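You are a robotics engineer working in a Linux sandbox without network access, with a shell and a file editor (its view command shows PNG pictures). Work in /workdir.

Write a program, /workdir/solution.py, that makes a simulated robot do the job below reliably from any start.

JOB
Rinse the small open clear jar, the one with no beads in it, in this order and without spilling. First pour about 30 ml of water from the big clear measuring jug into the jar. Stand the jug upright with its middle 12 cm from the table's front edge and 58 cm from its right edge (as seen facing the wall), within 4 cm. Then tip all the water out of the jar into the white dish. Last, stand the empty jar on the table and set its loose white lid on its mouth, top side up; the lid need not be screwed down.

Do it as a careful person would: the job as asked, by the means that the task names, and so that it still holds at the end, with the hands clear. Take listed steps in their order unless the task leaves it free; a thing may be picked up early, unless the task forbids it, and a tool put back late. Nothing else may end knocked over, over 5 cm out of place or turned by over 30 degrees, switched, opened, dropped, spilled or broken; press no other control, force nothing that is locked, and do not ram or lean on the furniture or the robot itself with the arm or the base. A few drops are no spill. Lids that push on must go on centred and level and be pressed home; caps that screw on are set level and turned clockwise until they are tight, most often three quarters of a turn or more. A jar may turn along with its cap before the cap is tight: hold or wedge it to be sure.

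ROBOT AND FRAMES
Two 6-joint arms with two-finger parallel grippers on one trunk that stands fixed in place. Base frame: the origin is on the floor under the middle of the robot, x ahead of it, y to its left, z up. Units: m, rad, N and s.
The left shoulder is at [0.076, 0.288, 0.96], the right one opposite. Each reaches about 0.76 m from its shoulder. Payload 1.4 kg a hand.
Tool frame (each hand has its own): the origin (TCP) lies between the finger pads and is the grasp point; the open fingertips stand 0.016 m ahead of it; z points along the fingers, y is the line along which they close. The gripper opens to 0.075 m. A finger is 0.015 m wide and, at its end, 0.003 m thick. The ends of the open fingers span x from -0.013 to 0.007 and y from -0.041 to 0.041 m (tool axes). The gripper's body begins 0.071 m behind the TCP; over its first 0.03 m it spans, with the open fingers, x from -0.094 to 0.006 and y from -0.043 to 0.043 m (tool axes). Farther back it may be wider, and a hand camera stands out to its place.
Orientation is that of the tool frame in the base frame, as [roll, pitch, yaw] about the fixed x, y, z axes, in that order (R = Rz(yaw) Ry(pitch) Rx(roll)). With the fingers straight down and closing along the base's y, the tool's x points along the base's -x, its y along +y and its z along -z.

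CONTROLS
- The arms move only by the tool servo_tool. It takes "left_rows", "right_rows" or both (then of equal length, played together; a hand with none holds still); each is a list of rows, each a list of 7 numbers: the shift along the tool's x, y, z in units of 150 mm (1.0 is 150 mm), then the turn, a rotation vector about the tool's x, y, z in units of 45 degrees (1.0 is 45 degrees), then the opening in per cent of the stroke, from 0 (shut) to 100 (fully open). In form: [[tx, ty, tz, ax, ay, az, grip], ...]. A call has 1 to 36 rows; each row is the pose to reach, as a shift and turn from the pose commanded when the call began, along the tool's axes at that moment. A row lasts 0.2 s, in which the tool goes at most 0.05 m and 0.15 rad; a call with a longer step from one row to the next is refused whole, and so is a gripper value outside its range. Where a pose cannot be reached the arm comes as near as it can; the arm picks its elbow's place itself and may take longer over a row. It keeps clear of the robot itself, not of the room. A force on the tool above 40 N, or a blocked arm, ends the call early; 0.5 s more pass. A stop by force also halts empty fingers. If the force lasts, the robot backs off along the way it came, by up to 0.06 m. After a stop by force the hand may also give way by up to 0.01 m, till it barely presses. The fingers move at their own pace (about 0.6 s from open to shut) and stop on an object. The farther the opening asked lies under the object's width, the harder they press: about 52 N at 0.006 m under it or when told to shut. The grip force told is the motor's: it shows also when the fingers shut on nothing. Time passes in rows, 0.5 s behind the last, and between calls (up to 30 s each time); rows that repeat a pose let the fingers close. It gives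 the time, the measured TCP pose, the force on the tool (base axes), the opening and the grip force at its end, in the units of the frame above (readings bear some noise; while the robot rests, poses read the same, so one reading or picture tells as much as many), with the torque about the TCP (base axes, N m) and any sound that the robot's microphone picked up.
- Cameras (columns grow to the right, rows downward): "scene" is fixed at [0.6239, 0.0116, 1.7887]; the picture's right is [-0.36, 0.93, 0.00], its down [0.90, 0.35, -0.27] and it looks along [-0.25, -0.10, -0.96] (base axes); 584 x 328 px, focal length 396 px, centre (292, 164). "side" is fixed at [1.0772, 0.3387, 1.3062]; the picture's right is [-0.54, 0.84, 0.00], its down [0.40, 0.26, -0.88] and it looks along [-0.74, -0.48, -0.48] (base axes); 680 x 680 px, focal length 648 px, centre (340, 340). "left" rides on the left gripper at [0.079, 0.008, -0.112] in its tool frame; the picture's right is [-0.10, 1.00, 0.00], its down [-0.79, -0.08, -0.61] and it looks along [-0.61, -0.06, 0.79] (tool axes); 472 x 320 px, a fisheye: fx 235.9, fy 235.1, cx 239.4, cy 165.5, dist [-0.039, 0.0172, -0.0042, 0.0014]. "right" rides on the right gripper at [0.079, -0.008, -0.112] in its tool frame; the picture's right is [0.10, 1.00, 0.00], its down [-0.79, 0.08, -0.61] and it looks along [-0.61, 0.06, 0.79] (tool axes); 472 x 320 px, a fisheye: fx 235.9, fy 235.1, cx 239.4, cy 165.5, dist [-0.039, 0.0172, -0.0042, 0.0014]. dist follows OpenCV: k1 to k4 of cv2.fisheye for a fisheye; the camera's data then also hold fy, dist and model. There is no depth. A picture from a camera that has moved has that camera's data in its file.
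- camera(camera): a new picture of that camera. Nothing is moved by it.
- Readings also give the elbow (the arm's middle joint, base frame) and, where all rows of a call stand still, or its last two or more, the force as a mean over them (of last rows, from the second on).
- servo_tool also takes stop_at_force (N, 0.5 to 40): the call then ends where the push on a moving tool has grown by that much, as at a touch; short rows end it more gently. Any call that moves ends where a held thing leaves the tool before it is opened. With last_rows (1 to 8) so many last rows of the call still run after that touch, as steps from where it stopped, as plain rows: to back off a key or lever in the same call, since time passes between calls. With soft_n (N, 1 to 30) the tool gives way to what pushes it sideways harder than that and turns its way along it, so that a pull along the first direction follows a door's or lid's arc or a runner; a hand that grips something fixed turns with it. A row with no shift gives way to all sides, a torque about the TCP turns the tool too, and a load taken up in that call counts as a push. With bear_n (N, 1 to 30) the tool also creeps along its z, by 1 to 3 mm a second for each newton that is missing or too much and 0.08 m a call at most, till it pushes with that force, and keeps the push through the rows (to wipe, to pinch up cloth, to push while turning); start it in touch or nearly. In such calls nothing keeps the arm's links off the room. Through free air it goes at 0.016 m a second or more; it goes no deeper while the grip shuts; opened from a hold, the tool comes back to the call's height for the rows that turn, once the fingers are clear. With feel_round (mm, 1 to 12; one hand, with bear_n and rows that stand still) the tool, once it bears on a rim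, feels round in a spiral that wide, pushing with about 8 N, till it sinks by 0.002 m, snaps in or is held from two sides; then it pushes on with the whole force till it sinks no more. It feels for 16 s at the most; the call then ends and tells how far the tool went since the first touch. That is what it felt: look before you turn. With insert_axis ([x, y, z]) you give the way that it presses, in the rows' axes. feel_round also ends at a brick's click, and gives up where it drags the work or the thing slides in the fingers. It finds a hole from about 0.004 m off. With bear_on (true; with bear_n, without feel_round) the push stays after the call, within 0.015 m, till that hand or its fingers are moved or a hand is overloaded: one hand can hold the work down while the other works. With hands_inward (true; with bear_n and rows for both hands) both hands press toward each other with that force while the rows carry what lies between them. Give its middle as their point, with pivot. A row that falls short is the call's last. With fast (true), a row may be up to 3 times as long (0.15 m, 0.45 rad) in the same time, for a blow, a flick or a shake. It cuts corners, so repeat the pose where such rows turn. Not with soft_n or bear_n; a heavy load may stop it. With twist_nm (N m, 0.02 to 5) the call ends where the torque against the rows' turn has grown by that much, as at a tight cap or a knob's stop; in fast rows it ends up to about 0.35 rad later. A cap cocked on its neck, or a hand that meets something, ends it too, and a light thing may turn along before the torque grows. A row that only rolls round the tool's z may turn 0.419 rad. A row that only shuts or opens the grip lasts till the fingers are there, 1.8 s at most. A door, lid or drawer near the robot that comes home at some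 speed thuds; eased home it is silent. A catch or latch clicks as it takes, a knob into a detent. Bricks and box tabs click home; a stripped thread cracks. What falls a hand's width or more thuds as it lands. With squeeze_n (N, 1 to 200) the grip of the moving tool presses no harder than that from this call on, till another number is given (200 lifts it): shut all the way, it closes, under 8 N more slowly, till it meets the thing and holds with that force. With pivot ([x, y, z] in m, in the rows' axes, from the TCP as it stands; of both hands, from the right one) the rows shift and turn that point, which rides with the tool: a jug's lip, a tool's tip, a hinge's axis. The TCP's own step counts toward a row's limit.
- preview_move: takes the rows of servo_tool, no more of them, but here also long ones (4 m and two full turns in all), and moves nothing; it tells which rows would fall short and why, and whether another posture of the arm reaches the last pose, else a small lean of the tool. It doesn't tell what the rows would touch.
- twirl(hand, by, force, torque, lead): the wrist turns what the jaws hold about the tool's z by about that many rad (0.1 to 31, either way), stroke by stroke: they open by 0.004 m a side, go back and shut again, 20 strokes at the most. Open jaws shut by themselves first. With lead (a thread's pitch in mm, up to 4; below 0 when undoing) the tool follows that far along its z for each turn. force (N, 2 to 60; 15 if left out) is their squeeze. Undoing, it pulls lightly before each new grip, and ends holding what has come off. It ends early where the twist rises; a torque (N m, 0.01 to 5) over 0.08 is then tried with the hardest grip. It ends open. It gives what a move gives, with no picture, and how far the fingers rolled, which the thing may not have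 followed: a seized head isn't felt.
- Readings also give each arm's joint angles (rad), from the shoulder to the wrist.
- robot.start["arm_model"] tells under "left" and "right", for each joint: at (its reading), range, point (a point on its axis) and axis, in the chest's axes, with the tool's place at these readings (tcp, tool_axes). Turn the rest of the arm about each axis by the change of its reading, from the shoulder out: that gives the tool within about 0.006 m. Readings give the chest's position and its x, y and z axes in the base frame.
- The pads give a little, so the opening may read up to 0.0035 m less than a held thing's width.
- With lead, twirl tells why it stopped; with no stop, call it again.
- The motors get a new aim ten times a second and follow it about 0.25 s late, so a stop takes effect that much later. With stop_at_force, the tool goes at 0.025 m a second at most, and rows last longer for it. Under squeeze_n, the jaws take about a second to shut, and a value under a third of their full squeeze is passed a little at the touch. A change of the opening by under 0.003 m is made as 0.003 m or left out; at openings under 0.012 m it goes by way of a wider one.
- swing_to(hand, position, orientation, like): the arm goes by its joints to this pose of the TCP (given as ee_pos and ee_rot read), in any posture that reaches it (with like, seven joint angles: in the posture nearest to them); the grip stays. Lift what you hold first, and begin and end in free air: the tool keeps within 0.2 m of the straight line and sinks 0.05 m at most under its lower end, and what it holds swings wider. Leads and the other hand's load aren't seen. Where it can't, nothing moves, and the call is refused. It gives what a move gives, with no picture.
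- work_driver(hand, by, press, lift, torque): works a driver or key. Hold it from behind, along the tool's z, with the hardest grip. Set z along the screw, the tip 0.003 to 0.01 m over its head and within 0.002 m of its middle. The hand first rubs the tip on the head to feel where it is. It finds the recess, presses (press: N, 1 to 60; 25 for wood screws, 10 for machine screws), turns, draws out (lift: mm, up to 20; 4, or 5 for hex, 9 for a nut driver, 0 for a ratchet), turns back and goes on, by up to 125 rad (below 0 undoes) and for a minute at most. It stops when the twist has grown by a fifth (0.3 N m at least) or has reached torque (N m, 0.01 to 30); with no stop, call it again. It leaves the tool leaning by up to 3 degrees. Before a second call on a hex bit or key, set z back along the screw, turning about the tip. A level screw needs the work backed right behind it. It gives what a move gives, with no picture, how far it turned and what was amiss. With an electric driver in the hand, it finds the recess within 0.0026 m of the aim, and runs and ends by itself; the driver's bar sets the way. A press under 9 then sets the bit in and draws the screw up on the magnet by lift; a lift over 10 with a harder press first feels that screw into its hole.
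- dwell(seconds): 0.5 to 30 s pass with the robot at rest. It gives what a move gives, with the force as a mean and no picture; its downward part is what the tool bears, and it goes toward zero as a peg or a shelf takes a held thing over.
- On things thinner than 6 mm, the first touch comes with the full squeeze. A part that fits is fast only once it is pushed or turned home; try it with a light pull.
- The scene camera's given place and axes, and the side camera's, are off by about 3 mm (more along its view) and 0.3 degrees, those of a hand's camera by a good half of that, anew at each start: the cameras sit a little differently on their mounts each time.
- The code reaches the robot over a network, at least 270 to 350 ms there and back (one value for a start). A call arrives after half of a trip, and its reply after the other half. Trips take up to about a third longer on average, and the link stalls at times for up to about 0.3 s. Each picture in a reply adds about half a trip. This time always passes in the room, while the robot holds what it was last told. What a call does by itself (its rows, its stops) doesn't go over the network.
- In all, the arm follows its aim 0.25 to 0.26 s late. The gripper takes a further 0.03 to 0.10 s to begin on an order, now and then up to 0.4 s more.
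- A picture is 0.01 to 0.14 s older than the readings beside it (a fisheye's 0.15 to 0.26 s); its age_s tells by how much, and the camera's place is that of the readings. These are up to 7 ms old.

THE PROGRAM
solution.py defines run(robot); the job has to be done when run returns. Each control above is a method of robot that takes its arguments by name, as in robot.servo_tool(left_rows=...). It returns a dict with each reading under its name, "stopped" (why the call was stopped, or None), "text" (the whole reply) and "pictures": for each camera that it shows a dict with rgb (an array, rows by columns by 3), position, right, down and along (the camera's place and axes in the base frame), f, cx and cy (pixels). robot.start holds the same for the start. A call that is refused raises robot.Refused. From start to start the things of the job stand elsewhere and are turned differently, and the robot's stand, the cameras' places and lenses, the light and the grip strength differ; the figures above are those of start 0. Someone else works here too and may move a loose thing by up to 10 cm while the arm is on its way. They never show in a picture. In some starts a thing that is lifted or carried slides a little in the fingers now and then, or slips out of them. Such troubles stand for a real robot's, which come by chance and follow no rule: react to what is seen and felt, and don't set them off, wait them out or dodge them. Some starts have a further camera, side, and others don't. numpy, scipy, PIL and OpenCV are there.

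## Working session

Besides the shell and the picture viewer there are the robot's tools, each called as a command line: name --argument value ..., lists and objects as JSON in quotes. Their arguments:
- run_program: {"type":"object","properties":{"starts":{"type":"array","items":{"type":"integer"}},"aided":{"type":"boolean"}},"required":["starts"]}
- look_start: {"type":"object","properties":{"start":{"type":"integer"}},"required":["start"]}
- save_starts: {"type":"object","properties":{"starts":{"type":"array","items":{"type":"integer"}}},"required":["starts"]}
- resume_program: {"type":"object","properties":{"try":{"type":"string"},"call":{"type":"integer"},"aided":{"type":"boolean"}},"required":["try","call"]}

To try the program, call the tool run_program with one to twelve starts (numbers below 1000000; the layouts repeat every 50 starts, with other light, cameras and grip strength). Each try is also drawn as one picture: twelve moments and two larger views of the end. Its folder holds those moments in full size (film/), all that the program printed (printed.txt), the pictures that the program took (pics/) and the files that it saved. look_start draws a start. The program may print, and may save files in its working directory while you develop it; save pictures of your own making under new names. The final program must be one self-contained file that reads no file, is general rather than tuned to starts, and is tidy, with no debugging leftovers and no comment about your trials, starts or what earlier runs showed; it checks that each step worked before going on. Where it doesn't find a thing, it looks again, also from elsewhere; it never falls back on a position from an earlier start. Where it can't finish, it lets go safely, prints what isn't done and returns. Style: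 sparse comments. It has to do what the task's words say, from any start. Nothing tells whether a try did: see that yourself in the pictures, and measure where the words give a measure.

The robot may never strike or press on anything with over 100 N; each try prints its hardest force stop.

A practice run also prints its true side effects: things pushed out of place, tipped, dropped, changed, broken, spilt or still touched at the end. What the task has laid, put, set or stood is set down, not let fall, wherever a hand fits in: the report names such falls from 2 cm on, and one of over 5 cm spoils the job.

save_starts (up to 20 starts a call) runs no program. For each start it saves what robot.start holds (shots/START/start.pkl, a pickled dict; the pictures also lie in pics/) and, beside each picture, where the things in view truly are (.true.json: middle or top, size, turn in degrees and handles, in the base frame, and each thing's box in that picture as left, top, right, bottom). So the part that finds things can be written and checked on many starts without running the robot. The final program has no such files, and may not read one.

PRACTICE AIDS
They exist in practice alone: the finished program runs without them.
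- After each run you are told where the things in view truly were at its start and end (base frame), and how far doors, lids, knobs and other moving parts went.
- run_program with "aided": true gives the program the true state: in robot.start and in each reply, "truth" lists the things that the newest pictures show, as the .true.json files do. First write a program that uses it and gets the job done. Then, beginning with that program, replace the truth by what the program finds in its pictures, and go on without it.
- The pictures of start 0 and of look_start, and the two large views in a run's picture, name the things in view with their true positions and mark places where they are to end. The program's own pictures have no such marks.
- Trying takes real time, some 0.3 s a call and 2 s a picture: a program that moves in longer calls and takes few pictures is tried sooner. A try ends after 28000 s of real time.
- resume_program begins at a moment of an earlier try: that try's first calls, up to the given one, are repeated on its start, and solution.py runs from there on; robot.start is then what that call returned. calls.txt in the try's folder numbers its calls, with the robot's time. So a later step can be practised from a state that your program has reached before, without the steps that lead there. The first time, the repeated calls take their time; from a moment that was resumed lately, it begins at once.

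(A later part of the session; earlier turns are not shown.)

```bash
cd /workdir; wc -l parts/*.py; cat parts/h_job.py
```

```text
  108 parts/a_geom.py
   61 parts/b_kin.py
  155 parts/c_arm.py
  151 parts/d_cam.py
  258 parts/e_see.py
  140 parts/f_plan.py
   63 parts/g_grip.py
  575 parts/h_job.py
 1511 total


# --------------------------------------------------------------------- job

WANTED_ML, LEAST_ML = 30.0, 24.0
JUG_FROM_FRONT, JUG_FROM_RIGHT = 0.12, 0.58
TRIES = 8

# The least ratings at which a thing counts as seen, by the fixed camera and by a hand's.
FOUND = {"jar": (0.2, 0.3), "lid": (0.5, 0.42), "dish": (0.2, 0.3), "jug": (0.45, 0.37)}


def least(name, view):
    return FOUND[name][view.dist is not None]


def mirrored(arm, x, y, z, yaw, lean):
    side = 1 if arm.side == "left" else -1
    return pose([x, side * y, z], aim(side * yaw * RAD, lean * RAD))


class Job:
    def __init__(self, robot):
        self.robot, self.table = robot, Table()
        self.arms = self.left, self.right = Arm(robot, "left"), Arm(robot, "right")
        self.planner = Planner(self.arms, self.table)
        self.things, self.grips = self.table.things, {}
        self.overview, self.jug_measured, self.level = None, False, USUAL_LEVEL
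        self.misses, self.failures = dict.fromkeys(FOUND, 0), 0
        self.scene_shift, self.poured = np.zeros(3), 0.0

    # Looking

    def facing(self, arm, point):
        """The bearing along which to look at a point or reach for it; each new attempt comes from another side."""
        return bearing(point - BASES[arm.side]) + (0, 0.4, -0.4)[self.failures % 3]

    def see(self, arm=None):
        camera = arm.side if arm else "scene"
        view = View(self.robot.camera(camera=camera)["pictures"][camera], arm)
        if not arm:
            view.at = shifted(view.at, self.scene_shift)
        for other in self.arms:
            if other is not arm:
                centres, radii = other.balls(other.q, load=LOADS[None])
                view.mask_balls(centres, radii + 0.005)
        return view

    def park(self, arm):
        arm.opening, rest = 0.0, mirrored(arm, 0.2, 0.5, 1.0, 52, 11)
        if norm(place(arm.target) - place(rest)) > 0.01:
            self.planner.go(arm, rest)

    def prepare(self):
        for arm in self.arms:
            arm.opening, views = 0.0, []
            if arm.target[2, 3] < 0.95:
                arm.move(pose([*place(arm.target)[:2], 0.96], aim(0, 20 * RAD)))
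            for stop in ((0.45, 0.28, 0.99, 45, 25), (0.33, 0.3, 0.99, -20, 10), (0.2, 0.5, 1.0, 52, 11)):
                self.planner.go(arm, mirrored(arm, *stop))
                views.append(self.see(arm))
            arm.calibrate(wrist_skew(views))
        for view in views:
            view.at = self.right.pose_at(view.q) @ view.mount
        views.append(self.see())
        front = table_edge(views, vec(0.6, -0.5, TABLE_Z), Y, -X)
        right = front and table_edge(views, vec(0.62 - front, -0.45, TABLE_Z), 0.4 * X, -Y)
        if right is None:
            raise Trouble("the table's edges were not found")
        self.table.front, self.table.right = 0.6 - front, -0.45 - right
        self.survey(views[-1])

    def survey(self, view):
        """Finds the things from above; what has not moved keeps its finer place."""
        self.overview = view
        for name in FOUND:
            foot, score = locate(name, view, self.table.spots(0.003))
            if score < least(name, view) or self.misses[name] > 1:
                self.things.pop(name, None)
                self.misses[name] = 0
            elif name not in self.things or apart(self.things[name], pose(foot)) > 0.02:
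                self.note(name, view, foot)
        self.table.map_clutter(view)

    def note(self, name, view, foot):
        self.things[name] = pose(foot)
        if name == "jug":
            self.things[name], self.jug_measured = measure_jug([view], [foot])[0], False

    def find(self, name):
        """A thing's pose; where the fixed camera has missed it, the hands look over the table."""
        for y in (0.25, 0.0, -0.25):
            if name not in self.things:
                arm, middle = self.right if y < 0 else self.left, vec(self.table.front + 0.17, y, TABLE_Z)
                self.planner.go(arm, self.planner.viewpoint(arm, middle, 0.38, (-0.7, 0, 0.7), 0, 65 * RAD))
                view, feet = self.see(arm), self.table.spots(0.003)
                foot, score = locate(name, view, feet[np.abs(feet[:, 1] - y) < 0.22])
                if score > least(name, view) + 0.08:
                    self.note(name, view, foot)
                self.park(arm)
        if name not in self.things:
            raise Trouble("the %s was not found" % name)
        return self.things[name]

    def confirm(self, name, view):
        """Updates a thing's place from a close view; true if it stands where it was thought to."""
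        thought = place(self.things[name])
        (foot, score), (elsewhere, rival) = (locate(name, view, spots(thought, reach, 0.003)) for reach in (0.024, 0.12))
        if rival > max(score + 0.04, least(name, view)) + 0.08:
            foot = elsewhere
        elif score < least(name, view):
            self.misses[name] += 1
            raise Trouble("the %s is not where it was" % name)
        self.things[name], self.misses[name] = pose(foot, axes(self.things[name])), 0
        return norm((foot - thought)[:2]) < 0.022

    def look_at_jug(self, likely_yaw=None):
        arm, views, feet = self.right, [], []
        arm.opening = 0.0
        for side in (1, -1):
            middle = place(self.things["jug"]) + 0.08 * UP
            azimuth = self.facing(arm, middle) + side * 50 * RAD
            self.planner.go(arm, self.planner.viewpoint(arm, middle, 0.27, (-0.38, 0.42 * side, 0.82), azimuth, 52 * RAD))
            views.append(self.see(arm))
            if not self.confirm("jug", views[-1]):
                raise Trouble("the jug has been moved")
            feet.append(place(self.things["jug"]))
        if likely_yaw is None:
            foot, score = locate("jug", self.overview, spots(feet[0], 0.024, 0.003))
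            if score > least("jug", self.overview):
                views, feet = views + [self.overview], feet + [foot]
        self.things["jug"], self.level = measure_jug(views, feet, likely_yaw)
        self.jug_measured = True

    def check_unmoved(self, name, view):
        here, around = (locate(name, view, spots(place(self.things[name]), reach, 0.003))[1] for reach in (0.015, 0.12))
        if around > max(least(name, view), here + 0.2):
            raise Trouble("the %s has been moved" % name)

    # Picking up and setting down

    def easiest(self, arm, grip, thing):
        tools = thing @ grip.poses
        twist = np.abs(wrap(bearing(tools[:, :3, 2]) - self.facing(arm, place(thing))))
        ease = grip.ease(self.planner, arm, tools)
        best = np.argmax(ease.clip(None, 0.8) - 0.15 * twist)
        return grip.poses[best], ease[best]

    def reach_for(self, arm, grip, grasp=None):
        """Brings the open hand round the thing, having seen just before that it is there."""
        name, arm.opening = grip.thing, grip.opening
        for _ in range(3):
            chosen = self.easiest(arm, grip, self.things[name])[0] if grasp is None else grasp
            self.planner.go(arm, grip.before(self.things[name] @ chosen))
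            if name == "jug":
                self.check_unmoved(name, self.see())
            if name == "jug" or self.confirm(name, self.see(arm)):
                self.grips[arm] = grip
                return arm.move(self.things[name] @ chosen, 0.05)
        raise Trouble("the %s does not stay in place" % name)

    def lift(self, arm, grip):
        name = grip.thing
        arm.grip(0.0, squeeze_n=grip.squeeze)
        if not grip.widths[0] < arm.width < grip.widths[1]:
            self.let_go(arm)
            self.jug_measured &= name != "jug"
            raise Trouble("the fingers missed the %s" % name)
        held = inv(arm.tool) @ self.things.pop(name)
        if grip is BY_HANDLE:
            held = inv(pose(place(inv(held)) * [1, 0, 1], axes(grip.poses[0])))
        elif grip is not BY_RIM:
            held[1, 3] = 0.0
        arm.holds, arm.held, arm.held_width = name, held, arm.width
        if name == "jug":
            arm.bear(JUG_WEIGHT)
        arm.rise(CARRY_HEIGHT, 0.04, learn=0)
        if name == "jug":
            arm.weigh()

    def let_go(self, arm):
        grip, arm.holds = self.grips.pop(arm), None
        arm.grip(grip.opening)
        arm.move(grip.before(arm.target), 0.06)

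    def slid(self, arm):
        return max(0, turn_of(axes(BY_HANDLE.poses[0] @ arm.held))[1]) if self.grips[arm] is BY_HANDLE else 0

    def landing(self, arm, stands):
        """The tool's poses for setting down; a jug whose handle has slid in the fingers lands on its toe."""
        return stands @ pose(JUG_TOE, about(Y, self.slid(arm))) @ pose(-JUG_TOE) @ inv(arm.held)

    def set_down(self, arm, where):
        name, end = arm.holds, self.landing(arm, where)
        self.planner.go(arm, shifted(end, UP * CARRY_HEIGHT))
        arm.move(shifted(end, UP * (0 if arm.weight else -0.003)), 0.03, learn=0)
        if arm.weight:
            arm.bear(0.0)
        if self.grips[arm] is BY_HANDLE:
            arm.grip(0.0, squeeze_n=10)
            arm.move(pose(place(where @ inv(arm.held)), axes(end)), 0.02, learn=0)
        self.things[name] = where
        self.let_go(arm)

    def best_stand(self, arm, feet, worth, turn_cost=0.1):
        """Of these places, in any turn, the one where the held thing is best set down."""
        index, yaw = combinations(np.arange(len(feet)), np.arange(-180, 180, 10) * RAD)
        stands = pose(feet[index], about(UP, yaw))
        tools, grip = self.landing(arm, stands), self.grips[arm]
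        ease = np.minimum(self.planner.ease(arm, tools), self.planner.ease(arm, grip.before(tools), (), grip.opening, LOADS[None]))
        turned = np.abs(wrap(bearing(tools[:, :3, 1]) - bearing(arm.target[:3, 1])))
        return stands[np.argmax(2 * ease.clip(None, 0.6) + worth[index] - turn_cost * turned)]

    def put_aside(self, arm):
        feet, now = self.table.spots(0.02), place(arm.target @ arm.held)
        spare = self.table.room(feet) - POSTS[arm.holds][2]
        worth = (spare / 0.02).clip(None, 1) * 2 - 4 * norm((feet - now)[:, :2])
        top = np.argsort(-worth)[:60]
        self.set_down(arm, self.best_stand(arm, feet[top], worth[top]))

    def recover(self):
        for arm in self.arms:
            if arm.holds:
                self.put_aside(arm)
            elif arm in self.grips:
                self.let_go(arm)
            self.park(arm)
        self.survey(self.see())

    # Filling the jar

    @property
    def jug_goal(self):
        return vec(self.table.front + JUG_FROM_FRONT, self.table.right + JUG_FROM_RIGHT, TABLE_Z)

    def handle_ease(self, jugs):
        return BY_HANDLE.ease(self.planner, self.right, jugs @ BY_HANDLE.poses[0], WHOLE_JUG)

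    def turn_jug(self):
        """Takes the jug by its rim and stands it so that its handle is easier to take."""
        arm, jug = self.right, self.things["jug"]
        feet = spots(place(jug), 0.12, 0.03)
        feet = feet[(self.table.room(feet, WHOLE_JUG) > 0.066) & (norm(feet - self.jug_goal) > 0.06)]
        feet = np.concatenate([feet, place(jug)[None]])
        index, by = combinations(np.arange(len(feet)), np.arange(-165, 166, 15) * RAD)
        share = np.linspace(0, 1, 5)[:, None]
        ways = pose(place(jug) + share[..., None] * (feet[index] - place(jug)), about(UP, yaw_of(jug) + share * by))
        askew = np.abs(wrap(yaw_of(ways[-1]) - bearing(feet[index] - BASES["right"])))
        worth = self.handle_ease(ways[-1]).clip(0, 0.7) * 2 - 0.5 * askew - 3 * norm(feet[index] - place(jug)) - 0.1 * np.abs(by)
        options = []
        for grasp in BY_RIM.poses[BY_RIM.ease(self.planner, arm, jug @ BY_RIM.poses) > 0.1]:
            carry = self.planner.ease(arm, shifted(ways @ grasp, UP * CARRY_HEIGHT), WHOLE_JUG, 0.01, load_balls("jug", inv(grasp)))
            ease = np.minimum(carry.min(0), BY_RIM.ease(self.planner, arm, ways[[0, -1]] @ grasp).min(0))
            score = worth + ease.clip(None, 0.6) + 30 * (ease - 0.15).clip(None, 0)
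            options.append((score.max(), grasp, ways[-1, np.argmax(score)]))
        if not options:
            raise Trouble("the jug is out of reach")
        _, grasp, stand = max(options, key=lambda option: option[0])
        self.reach_for(arm, BY_RIM, grasp)
        self.lift(arm, BY_RIM)
        self.jug_measured = False
        self.set_down(arm, stand)
        self.look_at_jug(yaw_of(stand))

    def plan_pouring(self, feet):
        """How well the jar could be filled at these places and then be taken, and which way the spout should point."""
        onset, held = brimming_tilt(self.level), inv(BY_HANDLE.poses[0])
        askew = np.arange(0, 51, 10)[:, None] * RAD
        ways = bearing(feet - BASES["right"]) + askew
        jugs = pouring(feet, ways, np.array([FIRST_TILT, onset / 2, onset, onset + 6 * RAD])[:, None, None], onset)
        pour = self.planner.ease(self.right, jugs @ inv(held), WHOLE_JUG + ("jar", "left"), 0.02, load_balls("jug", held)).min(0)
        pour = np.minimum(pour, (place(jugs[0])[..., 0] - self.table.front) / 0.04) - 0.25 * askew
        take = JAR_TO_TIP.ease(self.planner, self.left, pose(feet)[:, None] @ JAR_TO_TIP.poses[::2], WHOLE_JUG + ("right",)).max(1)
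        best = np.argmax(pour, 0), np.arange(len(feet))
        return np.min([pour[best], take, (norm((feet - self.jug_goal)[:, :2]) - 0.09) / 0.03], 0), ways[best]

    def move_jar(self):
        """Stands the jar where it is easier to fill, if there is need and such a place."""
        foot, feet = place(self.things["jar"]), self.table.spots(0.015)
        now = self.plan_pouring(foot[None])[0][0]
        if now > 0.4:
            return
        feet = feet[(self.table.room(feet, ("jar",)) > 0.042) & (norm(feet - BASES["right"]) < 0.65)]
        ease = self.plan_pouring(feet)[0]
        worth = 3 * ease.clip(None, 0.8) + 12 * self.table.room(feet, ("jar",)).clip(0, 0.07) - 2 * norm(feet - foot)
        top = np.argsort(-worth)[:30]
        if ease[top[0]] < now + 0.15:
            return
        arm = max(self.arms, key=lambda a: min(0.3, self.easiest(a, JAR_TO_MOVE, self.things["jar"])[1]))
        self.reach_for(arm, JAR_TO_MOVE)
        self.lift(arm, JAR_TO_MOVE)
        self.set_down(arm, self.best_stand(arm, feet[top], worth[top]))
        self.things["jar"] = pose(place(self.things["jar"]))
        self.park(arm)

    def arrange(self):
        """Stands the jar and the jug so that the jug can be taken by its handle and poured."""
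        for name in FOUND:
            self.find(name)
        if not self.jug_measured:
            self.look_at_jug()
            self.park(self.right)
        self.move_jar()
        for _ in range(4):
            if self.handle_ease(self.things["jug"][None])[0] > 0.25:
                return self.park(self.right)
            self.turn_jug()
        raise Trouble("the jug's handle is out of reach")

    def look_down_at(self, name, arm):
        arm.opening, middle = 0.0, place(self.things[name]) + 0.03 * UP
        self.planner.go(arm, self.planner.viewpoint(arm, middle, 0.24, (-0.29, 0.0, 0.95), self.facing(arm, middle), 70 * RAD))
        return self.confirm(name, self.see(arm))

    def watch_jar(self, way):
        """Brings the left camera to where it sees the jar and the coming jug from the side."""
        arm, grasp, onset = self.left, BY_HANDLE.poses[0], brimming_tilt(self.level)
        from_above = place(self.things["jar"])
        stayed, foot = self.look_down_at("jar", arm), place(self.things["jar"])
        if not stayed:
            # A small difference may also lie in the cameras.
            self.scene_shift += 0.4 * (foot - from_above) * (norm(foot - from_above) < 0.035)
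            raise Trouble("the jar has been moved")
        coming = np.array([self.things["jug"], *pouring(foot, way, np.linspace(FIRST_TILT, onset, 3), onset)]) @ grasp
        taken = self.right.balls(self.right.solve(np.array([BY_HANDLE.before(coming[0]), *coming])), 0.06, load_balls("jug", inv(grasp)))
        self.planner.go(arm, self.planner.viewpoint(arm, foot + UP * JAR_RING_Z, 0.24, (-0.29, -0.14, 0.95), way - 85 * RAD, 24 * RAD, taken))
        view = self.see(arm)
        if not self.confirm("jar", view):
            raise Trouble("the jar has been moved")
        ring = place(self.things["jar"]) + UP * JAR_RING_Z
        self.things["jar"] = shifted(self.things["jar"], view.onto_plane(ring, foot, heading(way + np.pi / 2)))
        self.scene_shift += place(self.things["jar"]) - from_above

    def aim_sideways(self, most):
        """Corrects the jug's place in the right hand by where its water is seen from above."""
        arm = self.right
        arm.held = arm.held @ pose(Y * np.clip(water_aside(self.see(), arm.tool @ arm.held, self.level), -most, most))

    def watch_jug(self):
        """Corrects the jug's pose in the right hand by what the left hand sees."""
        arm, view = self.right, self.see(self.left)
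        thought = arm.tool @ arm.held
        seen, score = fit_held_jug(view, thought, place(inv(arm.held)))
        if score < 0.33:
            raise Trouble("the jug was not seen beside the jar")
        arm.held = inv(arm.tool) @ shifted(seen, view.onto_plane(apply(seen, JUG_LIP), place(thought), thought[:3, 1]))
        if inv(arm.held)[2, 3] - BY_HANDLE.poses[0, 2, 3] > 0.015 or self.slid(arm) > 22 * RAD:
            raise Trouble("the jug has slid too far in the fingers")
        if locate("jar", view, spots(place(self.things["jar"]), 0.006, 0.002))[1] < 0.85 * least("jar", view):
            raise Trouble("the jar has been moved")
        return view

    def pour(self, way):
        arm, onset = self.right, brimming_tilt(self.level)
        jar = place(self.things["jar"])

        def tool(tilt):
            return pouring(jar, way, tilt, onset) @ inv(arm.held)

        self.planner.go(arm, tool(FIRST_TILT))
        tilt = FIRST_TILT
        for end in (FIRST_TILT, 0.55 * onset, onset - 10 * RAD, onset - 4 * RAD):
            arm.run(arm.solve(tool(np.linspace(tilt, end, 8)[1:])), 0.06, learn=0.5)
            tilt, dry = end, self.watch_jug()
            self.aim_sideways(0.015 if tilt < 0.6 * onset else 0.005)
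        foot, dry = refine(rate_ring, dry, jar, (1.0,), 0.003)[0], None if self.poured else dry
        limit = onset + 8 * RAD
        for _ in range(3):
            rise = 0.0
            for _ in range(60):
                if self.poured + 1.3 * rise >= WANTED_ML - 3 or tilt > limit:
                    break
                tilt += 0.05 * RAD * max(0, (9 if self.poured < 5 else 6) - rise)
                arm.follow([arm.solve(tool(tilt))], learn=0.15 * (self.poured == 0))
                self.poured, before = water_in_jar(self.see(self.left), foot, dry), self.poured
                rise = max(0, self.poured - before)
                limit = tilt + 3.5 * RAD if rise > 1 else limit
            arm.follow(arm.solve(tool(tilt - np.array([3, 5]) * RAD)), learn=0)
            self.robot.dwell(seconds=1.5)
            self.poured = water_in_jar(self.see(self.left), foot, dry)
            if self.poured > WANTED_ML - 5 or tilt > limit:
                break
            tilt -= 1.0 * RAD
            arm.move(tool(tilt), 0.02, apply(arm.held, JUG_LIP), learn=0)
        back = np.linspace(0, 1, 12)
        arm.run(arm.solve(shifted(tool(tilt - 6 * RAD + back * (FIRST_TILT + 6 * RAD - tilt)), np.outer(0.007 * back, UP))), 0.08)
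        if self.poured < LEAST_ML:
            raise Trouble("too little water ran into the jar")

    def fill(self):
        if self.poured >= LEAST_ML:
            return
        self.arrange()
        if not self.confirm("jar", self.see()):
            raise Trouble("the jar has been moved")
        way = self.plan_pouring(place(self.things["jar"])[None])[1][0]
        self.watch_jar(way)
        self.reach_for(self.right, BY_HANDLE)
        self.lift(self.right, BY_HANDLE)
        self.pour(way)
        print("About %.0f ml are in the jar." % self.poured)

    def stand_jug(self):
        arm = self.right
        self.park(self.left)
        if not arm.holds:
            self.find("jug")
            self.look_at_jug()
            if apart(self.things["jug"], pose(self.jug_goal)) < 0.024:
                return self.park(arm)
            grip = BY_HANDLE if self.handle_ease(self.things["jug"][None])[0] > 0.25 else BY_RIM
            self.reach_for(arm, grip)
            self.lift(arm, grip)
        feet = spots(self.jug_goal, 0.016, 0.008)
        stand = self.best_stand(arm, feet, -40 * norm(feet - self.jug_goal))
        self.jug_measured = False
        self.set_down(arm, stand @ pose(0.006 * X))
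        self.park(arm)
        view = self.see()
        self.confirm("jug", view)
        if apart(self.things["jug"], pose(self.jug_goal)) > 0.028:
            raise Trouble("the jug does not stand at its place")

    # Emptying and closing the jar

    def plan_tipping(self):
        """The tool's poses as a function of the jar's tilt, in degrees."""
        arm, dish = self.left, place(self.things["dish"])
        choices = combinations(np.arange(-180, 180, 10) * RAD, np.arange(-45, 46, 15) * RAD, (-0.2, 0, 0.2), (0.008, 0.022))
        tilts = np.array([30, 50, 70, 90, 105, 118])[:, None] * RAD
        held = arm.held @ pose(rot=about(UP, bearing(inv(arm.held)[:3, 2])))
        tools = tipping(dish, *choices, tilts) @ inv(held)
        ease = self.planner.ease(arm, tools, ("dish",)).min(0)
        turned = np.abs(wrap(bearing(tools[0, :, :3, 1]) - bearing(arm.target[:3, 1])))
        best = np.argmax(ease.clip(None, 0.8) - 0.25 * np.abs(choices[1]) - 0.3 * np.abs(choices[2]) - 5 * choices[3] - 0.05 * turned)
        if ease[best] < 0:
            raise Trouble("the jar cannot be tipped over the dish")
        return lambda tilt: tipping(place(self.things["dish"]), *[c[best] for c in choices], np.asarray(tilt) * RAD) @ inv(held)

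    def beside_dish(self, tool):
        """An upright pose near where the tipping begins that leaves the dish in the fixed camera's sight."""
        arm, upright, dish = self.left, tool(0.01), place(self.things["dish"])
        side, turned = combinations(np.arange(-90, 91, 15) * RAD, np.arange(-60, 61, 15) * RAD)
        feet = dish - 0.088 * heading(bearing(upright[:3, 2]) + turned + side) + CARRY_HEIGHT * UP
        tools = pose(feet, about(UP, turned) @ axes(upright @ arm.held)) @ inv(arm.held)
        centres, radii = arm.balls(arm.solve(tools))
        in_sight = (norm(np.cross(centres - dish, unit(place(self.overview.at) - dish))) - radii).min(-1).clip(None, 0.045)
        cost = apart(tools, arm.target) + 2 * apart(tools, tool(33)) + 0.1 * np.abs(turned) + 0.1 * np.abs(side)
        return tools[np.argmax(2 * self.planner.ease(arm, tools).clip(None, 0.6) + 15 * in_sight - cost)]

    def stand_jar(self):
        """Stands the jar where its lid is easily brought to it."""
        arm, feet, lid = self.left, self.table.spots(0.02), place(self.find("lid"))
        room = self.table.room(feet)
        feet, room = feet[room > 0.04], room[room > 0.04]
        capping = BY_SKIRT.ease(self.planner, arm, pose(feet + UP * LID_SEAT)[:, None] @ BY_SKIRT.poses[::3]).max(1)
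        worth = 2 * capping.clip(None, 0.8) + 20 * room.clip(0, 0.065) - 3 * norm(feet - lid)
        top = np.argsort(-worth)[:30]
        self.set_down(arm, self.best_stand(arm, feet[top], worth[top]))
        self.things["jar"] = pose(place(self.things["jar"]))

    def empty(self):
        arm = self.left
        for name in ("dish", "lid", "jar"):
            self.find(name)
        self.look_down_at("dish", arm)
        self.reach_for(arm, JAR_TO_TIP)
        self.lift(arm, JAR_TO_TIP)
        for _ in range(3):
            tool, dish = self.plan_tipping(), self.things["dish"]
            self.planner.go(arm, self.beside_dish(tool))
            self.confirm("dish", self.see())
            if apart(dish, self.things["dish"]) < 0.012:
                self.things["dish"] = dish
                break
        else:
            raise Trouble("the dish does not stay in place")
        self.planner.go(arm, tool(33))
        # Tipped slowly, the water would cling to the jar's wall and run off beside the dish.
        arm.follow(arm.solve(tool(np.r_[35, 39, np.arange(45, 108, 7.6), 112, 116, 118])), learn=0)
        self.robot.dwell(seconds=3)
        arm.run(arm.solve(tool(np.linspace(118, 30, 20))), 0.14)
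        self.stand_jar()
        view = self.see(arm)
        self.confirm("jar", view)
        if water_in_jar(view, place(self.things["jar"])) > 11:
            raise Trouble("there is still water in the jar")

    def lid_seen(self, view, thought, shift, tilt):
        lid, score = fit(rate_lid_edges, view, thought, np.array([shift] * 3 + [tilt, tilt, 0]), (3.0, 2.0, 1.0))
        if score < 0.3:
            raise Trouble("the lid is not where it was")
        return lid

    def take_lid(self):
        arm = self.left
        self.reach_for(arm, BY_SKIRT)
        self.things["lid"] = self.lid_seen(self.see(arm), self.things["lid"], 0.004, 0.005)
        self.lift(arm, BY_SKIRT)

    def hover_lid(self):
        """Brings the lid over the jar, and measures both in one picture."""
        arm = self.left
        above = self.best_stand(arm, place(self.things["jar"])[None] + UP * (JAR_HEIGHT + 0.02), np.zeros(1), 0.3)
        self.planner.go(arm, above @ inv(arm.held))
        view = self.see(arm)
        arm.held = inv(arm.tool) @ self.lid_seen(view, arm.tool @ arm.held, 0.003, 0.04)
        view.mask_balls(apply(arm.tool, arm.load[:, :3]), arm.load[:, 3])
        self.confirm("jar", view)
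        return apart(self.things["jar"], arm.tool @ arm.held) < 0.008

    def hook_lid(self):
        """Tilted, the lid's low edge is laid against the jar's neck, which centres it; then it is let down level."""
        arm = self.left
        mouth = pose(place(self.things["jar"]) + UP * JAR_HEIGHT, about(UP, bearing(arm.target[:3, 2])))
        turned = pose(rot=about(UP, yaw_of(arm.target @ arm.held) - yaw_of(mouth)))
        ways = np.array([mouth @ hooking(side) @ turned @ inv(arm.held) for side in (1, -1)])
        for tool in ways[np.argmax(self.planner.ease(arm, ways, ("jar",)).min(1).clip(None, 0.5))]:
            arm.move(tool, 0.02, place(arm.held), learn=0)
        # Opened only a little at first, the fingers keep the lid from sliding off while it settles.
        arm.holds = None
        arm.grip(arm.width + 0.005)
        self.let_go(arm)

    def centre_lid(self):
        """Lid and jar are equally wide: fingers that close lightly on both bring a lid that hangs on the rim into line."""
        arm, jar, last = self.left, self.things["jar"], np.zeros(3)
        seat, tools = shifted(jar, UP * LID_SEAT), jar @ JAR_AND_LID.poses
        for pinches in range(5):
            view = self.see(arm)
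            lid = self.lid_seen(view, seat, 0.005, 0.1)
            if likeness("lid", view, place(lid)[None])[0] < 0.35:
                raise Trouble("the lid is not on the jar")
            leaning, slack = lid[:3, 2] * [1, 1, 0], 1 + 0.25 * pinches
            if norm(leaning) < 0.07 * slack and lid[2, 3] - seat[2, 3] < 0.0025 * slack:
                return True
            closing = tools[:, :3, 1]
            worth = 5 * np.abs(closing @ leaning) - 0.6 * np.abs(closing @ last) + 0.1 * closing @ arm.target[:3, 1]
            tool = tools[np.argmax(3 * JAR_AND_LID.ease(self.planner, arm, tools).clip(None, 0.6) + worth)]
            self.planner.go(arm, JAR_AND_LID.before(tool))
            arm.move(tool, 0.05)
            self.grips[arm], last = JAR_AND_LID, tool[:3, 1]
            arm.grip(0.0, squeeze_n=JAR_AND_LID.squeeze)
            self.let_go(arm)
        return False

    def cap(self):
        self.find("jar")
        self.find("lid")
        self.take_lid()
        if not any(self.hover_lid() for _ in range(4)):
            raise Trouble("the jar does not stay in place")
        self.hook_lid()
        level = self.centre_lid()
        self.park(self.left)
        if not level:
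            print("Not done: the lid lies on the jar, but not level.")


def run(robot):
    job = Job(robot)
    steps = [(job.prepare, "finding the table"), (job.fill, "pouring 30 ml into the jar"), (job.stand_jug, "standing the jug"),
             (job.empty, "emptying the jar into the dish"), (job.cap, "setting the lid on the jar")]
    while steps and job.failures <= TRIES + 1:
        try:
            if job.failures:
                job.recover()
            if job.failures >= TRIES:
                break
            steps[0][0]()
            steps, job.failures = steps[1:], 0
        except (Trouble, robot.Refused) as trouble:
            print("While %s: %s." % (steps[0][1], trouble))
            job.failures += 1
    print("Not done: %s." % "; ".join(what for _, what in steps) if steps else "Done.")
```

```bash
cd /workdir; cat parts/g_grip.py; cat dev/mk.sh; cat dev/lg.sh; cat dev/lidlog.sh
```

```text
# ------------------------------------------------------- grips and motions

class Grip:
    """Ways to hold a thing: `poses` of the tool in its frame, each reached from `up` above and `back` behind."""

    def __init__(self, thing, poses, up, back, opening, squeeze, widths, touches):
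        self.thing, self.poses, self.up, self.back = thing, poses, up, back
        self.opening, self.squeeze, self.widths, self.touches = opening, squeeze, widths, touches

    def before(self, tools):
        return shifted(tools, UP * self.up - self.back * heading(bearing(tools[..., :3, 2])))

    def ease(self, planner, arm, tools, skip=()):
        return planner.ease(arm, np.stack([tools, self.before(tools)]), self.touches + skip, self.opening, LOADS[None]).min(0)


def rim_poses():
    side, way, lean = combinations(np.array([-138, -90, 90, 138]) * RAD, (1, -1), np.array([15, 30, 45]) * RAD)
    return pose(rot=about(UP, side)) @ pose(vec(0.0555, way * 0.007, 0.119), about(Y, 3 * RAD) @ aim(way * 90 * RAD, lean))


def round_poses(height, leans, reach):
    rot = aim(*combinations(np.arange(-180, 180, 10) * RAD, np.array(leans) * RAD))
    return pose(UP * height - rot @ np.array(reach), rot)


BY_HANDLE = Grip("jug", pose([-0.077, 0, 0.098], aim(0, np.array([79 * RAD]))), 0.014, 0.043, 0.06, 200, (0.014, 0.026), ("handle",))
BY_RIM = Grip("jug", rim_poses(), 0.06, 0.0, 0.045, 200, (0.002, 0.014), WHOLE_JUG)
JAR_TO_TIP = Grip("jar", round_poses(0.03, [50], [0, 0, 0]), 0.06, 0.03, STROKE, 20, (0.039, 0.048), ("jar",))
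JAR_TO_MOVE = Grip("jar", round_poses(0.03, [20, 35, 50], [0, 0, 0]), 0.06, 0.03, STROKE, 20, (0.039, 0.048), ("jar",))
BY_SKIRT = Grip("lid", round_poses(0.003, [20], [0.003, 0, 0.016]), 0.065, 0.0, 0.07, 15, (0.04, 0.048), ("lid",))
JAR_AND_LID = Grip("jar", round_poses(0.032, [20, 32], [0, 0, 0.016]), 0.08, 0.0, 0.07, 8, (0.04, 0.05), ("jar",))

JUG_WEIGHT, CARRY_HEIGHT = 6.2, 0.017
JUG_TOE, FIRST_TILT = np.array([0.0505, 0.0, 0.0]), 15 * RAD


def pouring(jar, way, tilt, onset):
    """Poses of the jug: its toe stays low over the table, and from the onset on it tilts about its lip."""
    def rise(angle):
        return (about(Y, angle) @ (JUG_LIP - JUG_TOE))[..., 2]

    share = np.minimum(np.asarray(tilt) / onset, 1)
    toe = CARRY_HEIGHT + (0.069 - rise(onset) - CARRY_HEIGHT) * eased(share)
    lip = jar + heading(way) * (0.001 - 0.036 * (1 - share))[..., None] + UP * (toe + rise(share * onset))[..., None]
    rot = about(UP, way) @ about(Y, tilt)
    return pose(lip - rot @ JUG_LIP, rot)


def tipping(dish, azimuth, spin, drift, rise, tilt):
    """Poses of the jar with its lip over the dish."""
    way = azimuth + drift * (tilt - 90 * RAD)
    rot = about(UP, way) @ about(Y, tilt)
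    height = 0.038 + np.maximum(0.04 / np.tan(np.minimum(tilt, 90 * RAD)), rise * eased((tilt - 70 * RAD) / (50 * RAD)))
    return pose(dish + height[..., None] * UP + 0.003 * heading(way) - rot @ JAR_LIP, rot @ about(UP, spin))


def hooking(side):
    """Poses of the lid over the jar's mouth; its edge on one side goes down first."""
    along, height, tilt = np.array([[-0.005, 0.004, 20], [-0.005, -0.003, 20], [0.003, -0.003, 20], [0.002, -0.005, 0]]).T
    return pose(vec(side * (along - LID_RADIUS), 0, height), about(Y, -side * tilt * RAD)) @ pose(side * LID_RADIUS * X)
#!/bin/bash
cd /workdir
python3 - "$@" <<'P'
import glob,sys
src='\n\n\n'.join(open(f).read().strip('\n') for f in sorted(glob.glob('parts/*.py')))+'\n'
for a in sys.argv[1:]: src+=open('dev/%s.py'%a).read()
compile(src,'s','exec'); open('solution.py','w').write(src); print(len(src.split('\n')),'lines')
P
# lg.sh run start [pattern to drop]
grep -v -E " ml 0.0|== end (move_jar|recover)|${3:-zzzz}" /workdir/runs/0$1_start$2/log.txt | sed 's/  */ /g; s/\[ /[/g' | cut -c1-165
r=$1; shift; for s in $@; do echo "--- $s"; bash dev/lg.sh $r $s | sed -n '/end empty/,$p' | grep -v "confirm lid\|reach\|== end\|survey\|not found" | sed 's/lid_seen //; s/like //; s/(.true., array(//; s/ t[0-9]* / /' | awk '/held lid/{sub(/.*held lid - jar/," held"); printf "%s",$0; next}{printf "\n%s",$0}' | cut -c1-150; echo; done
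```

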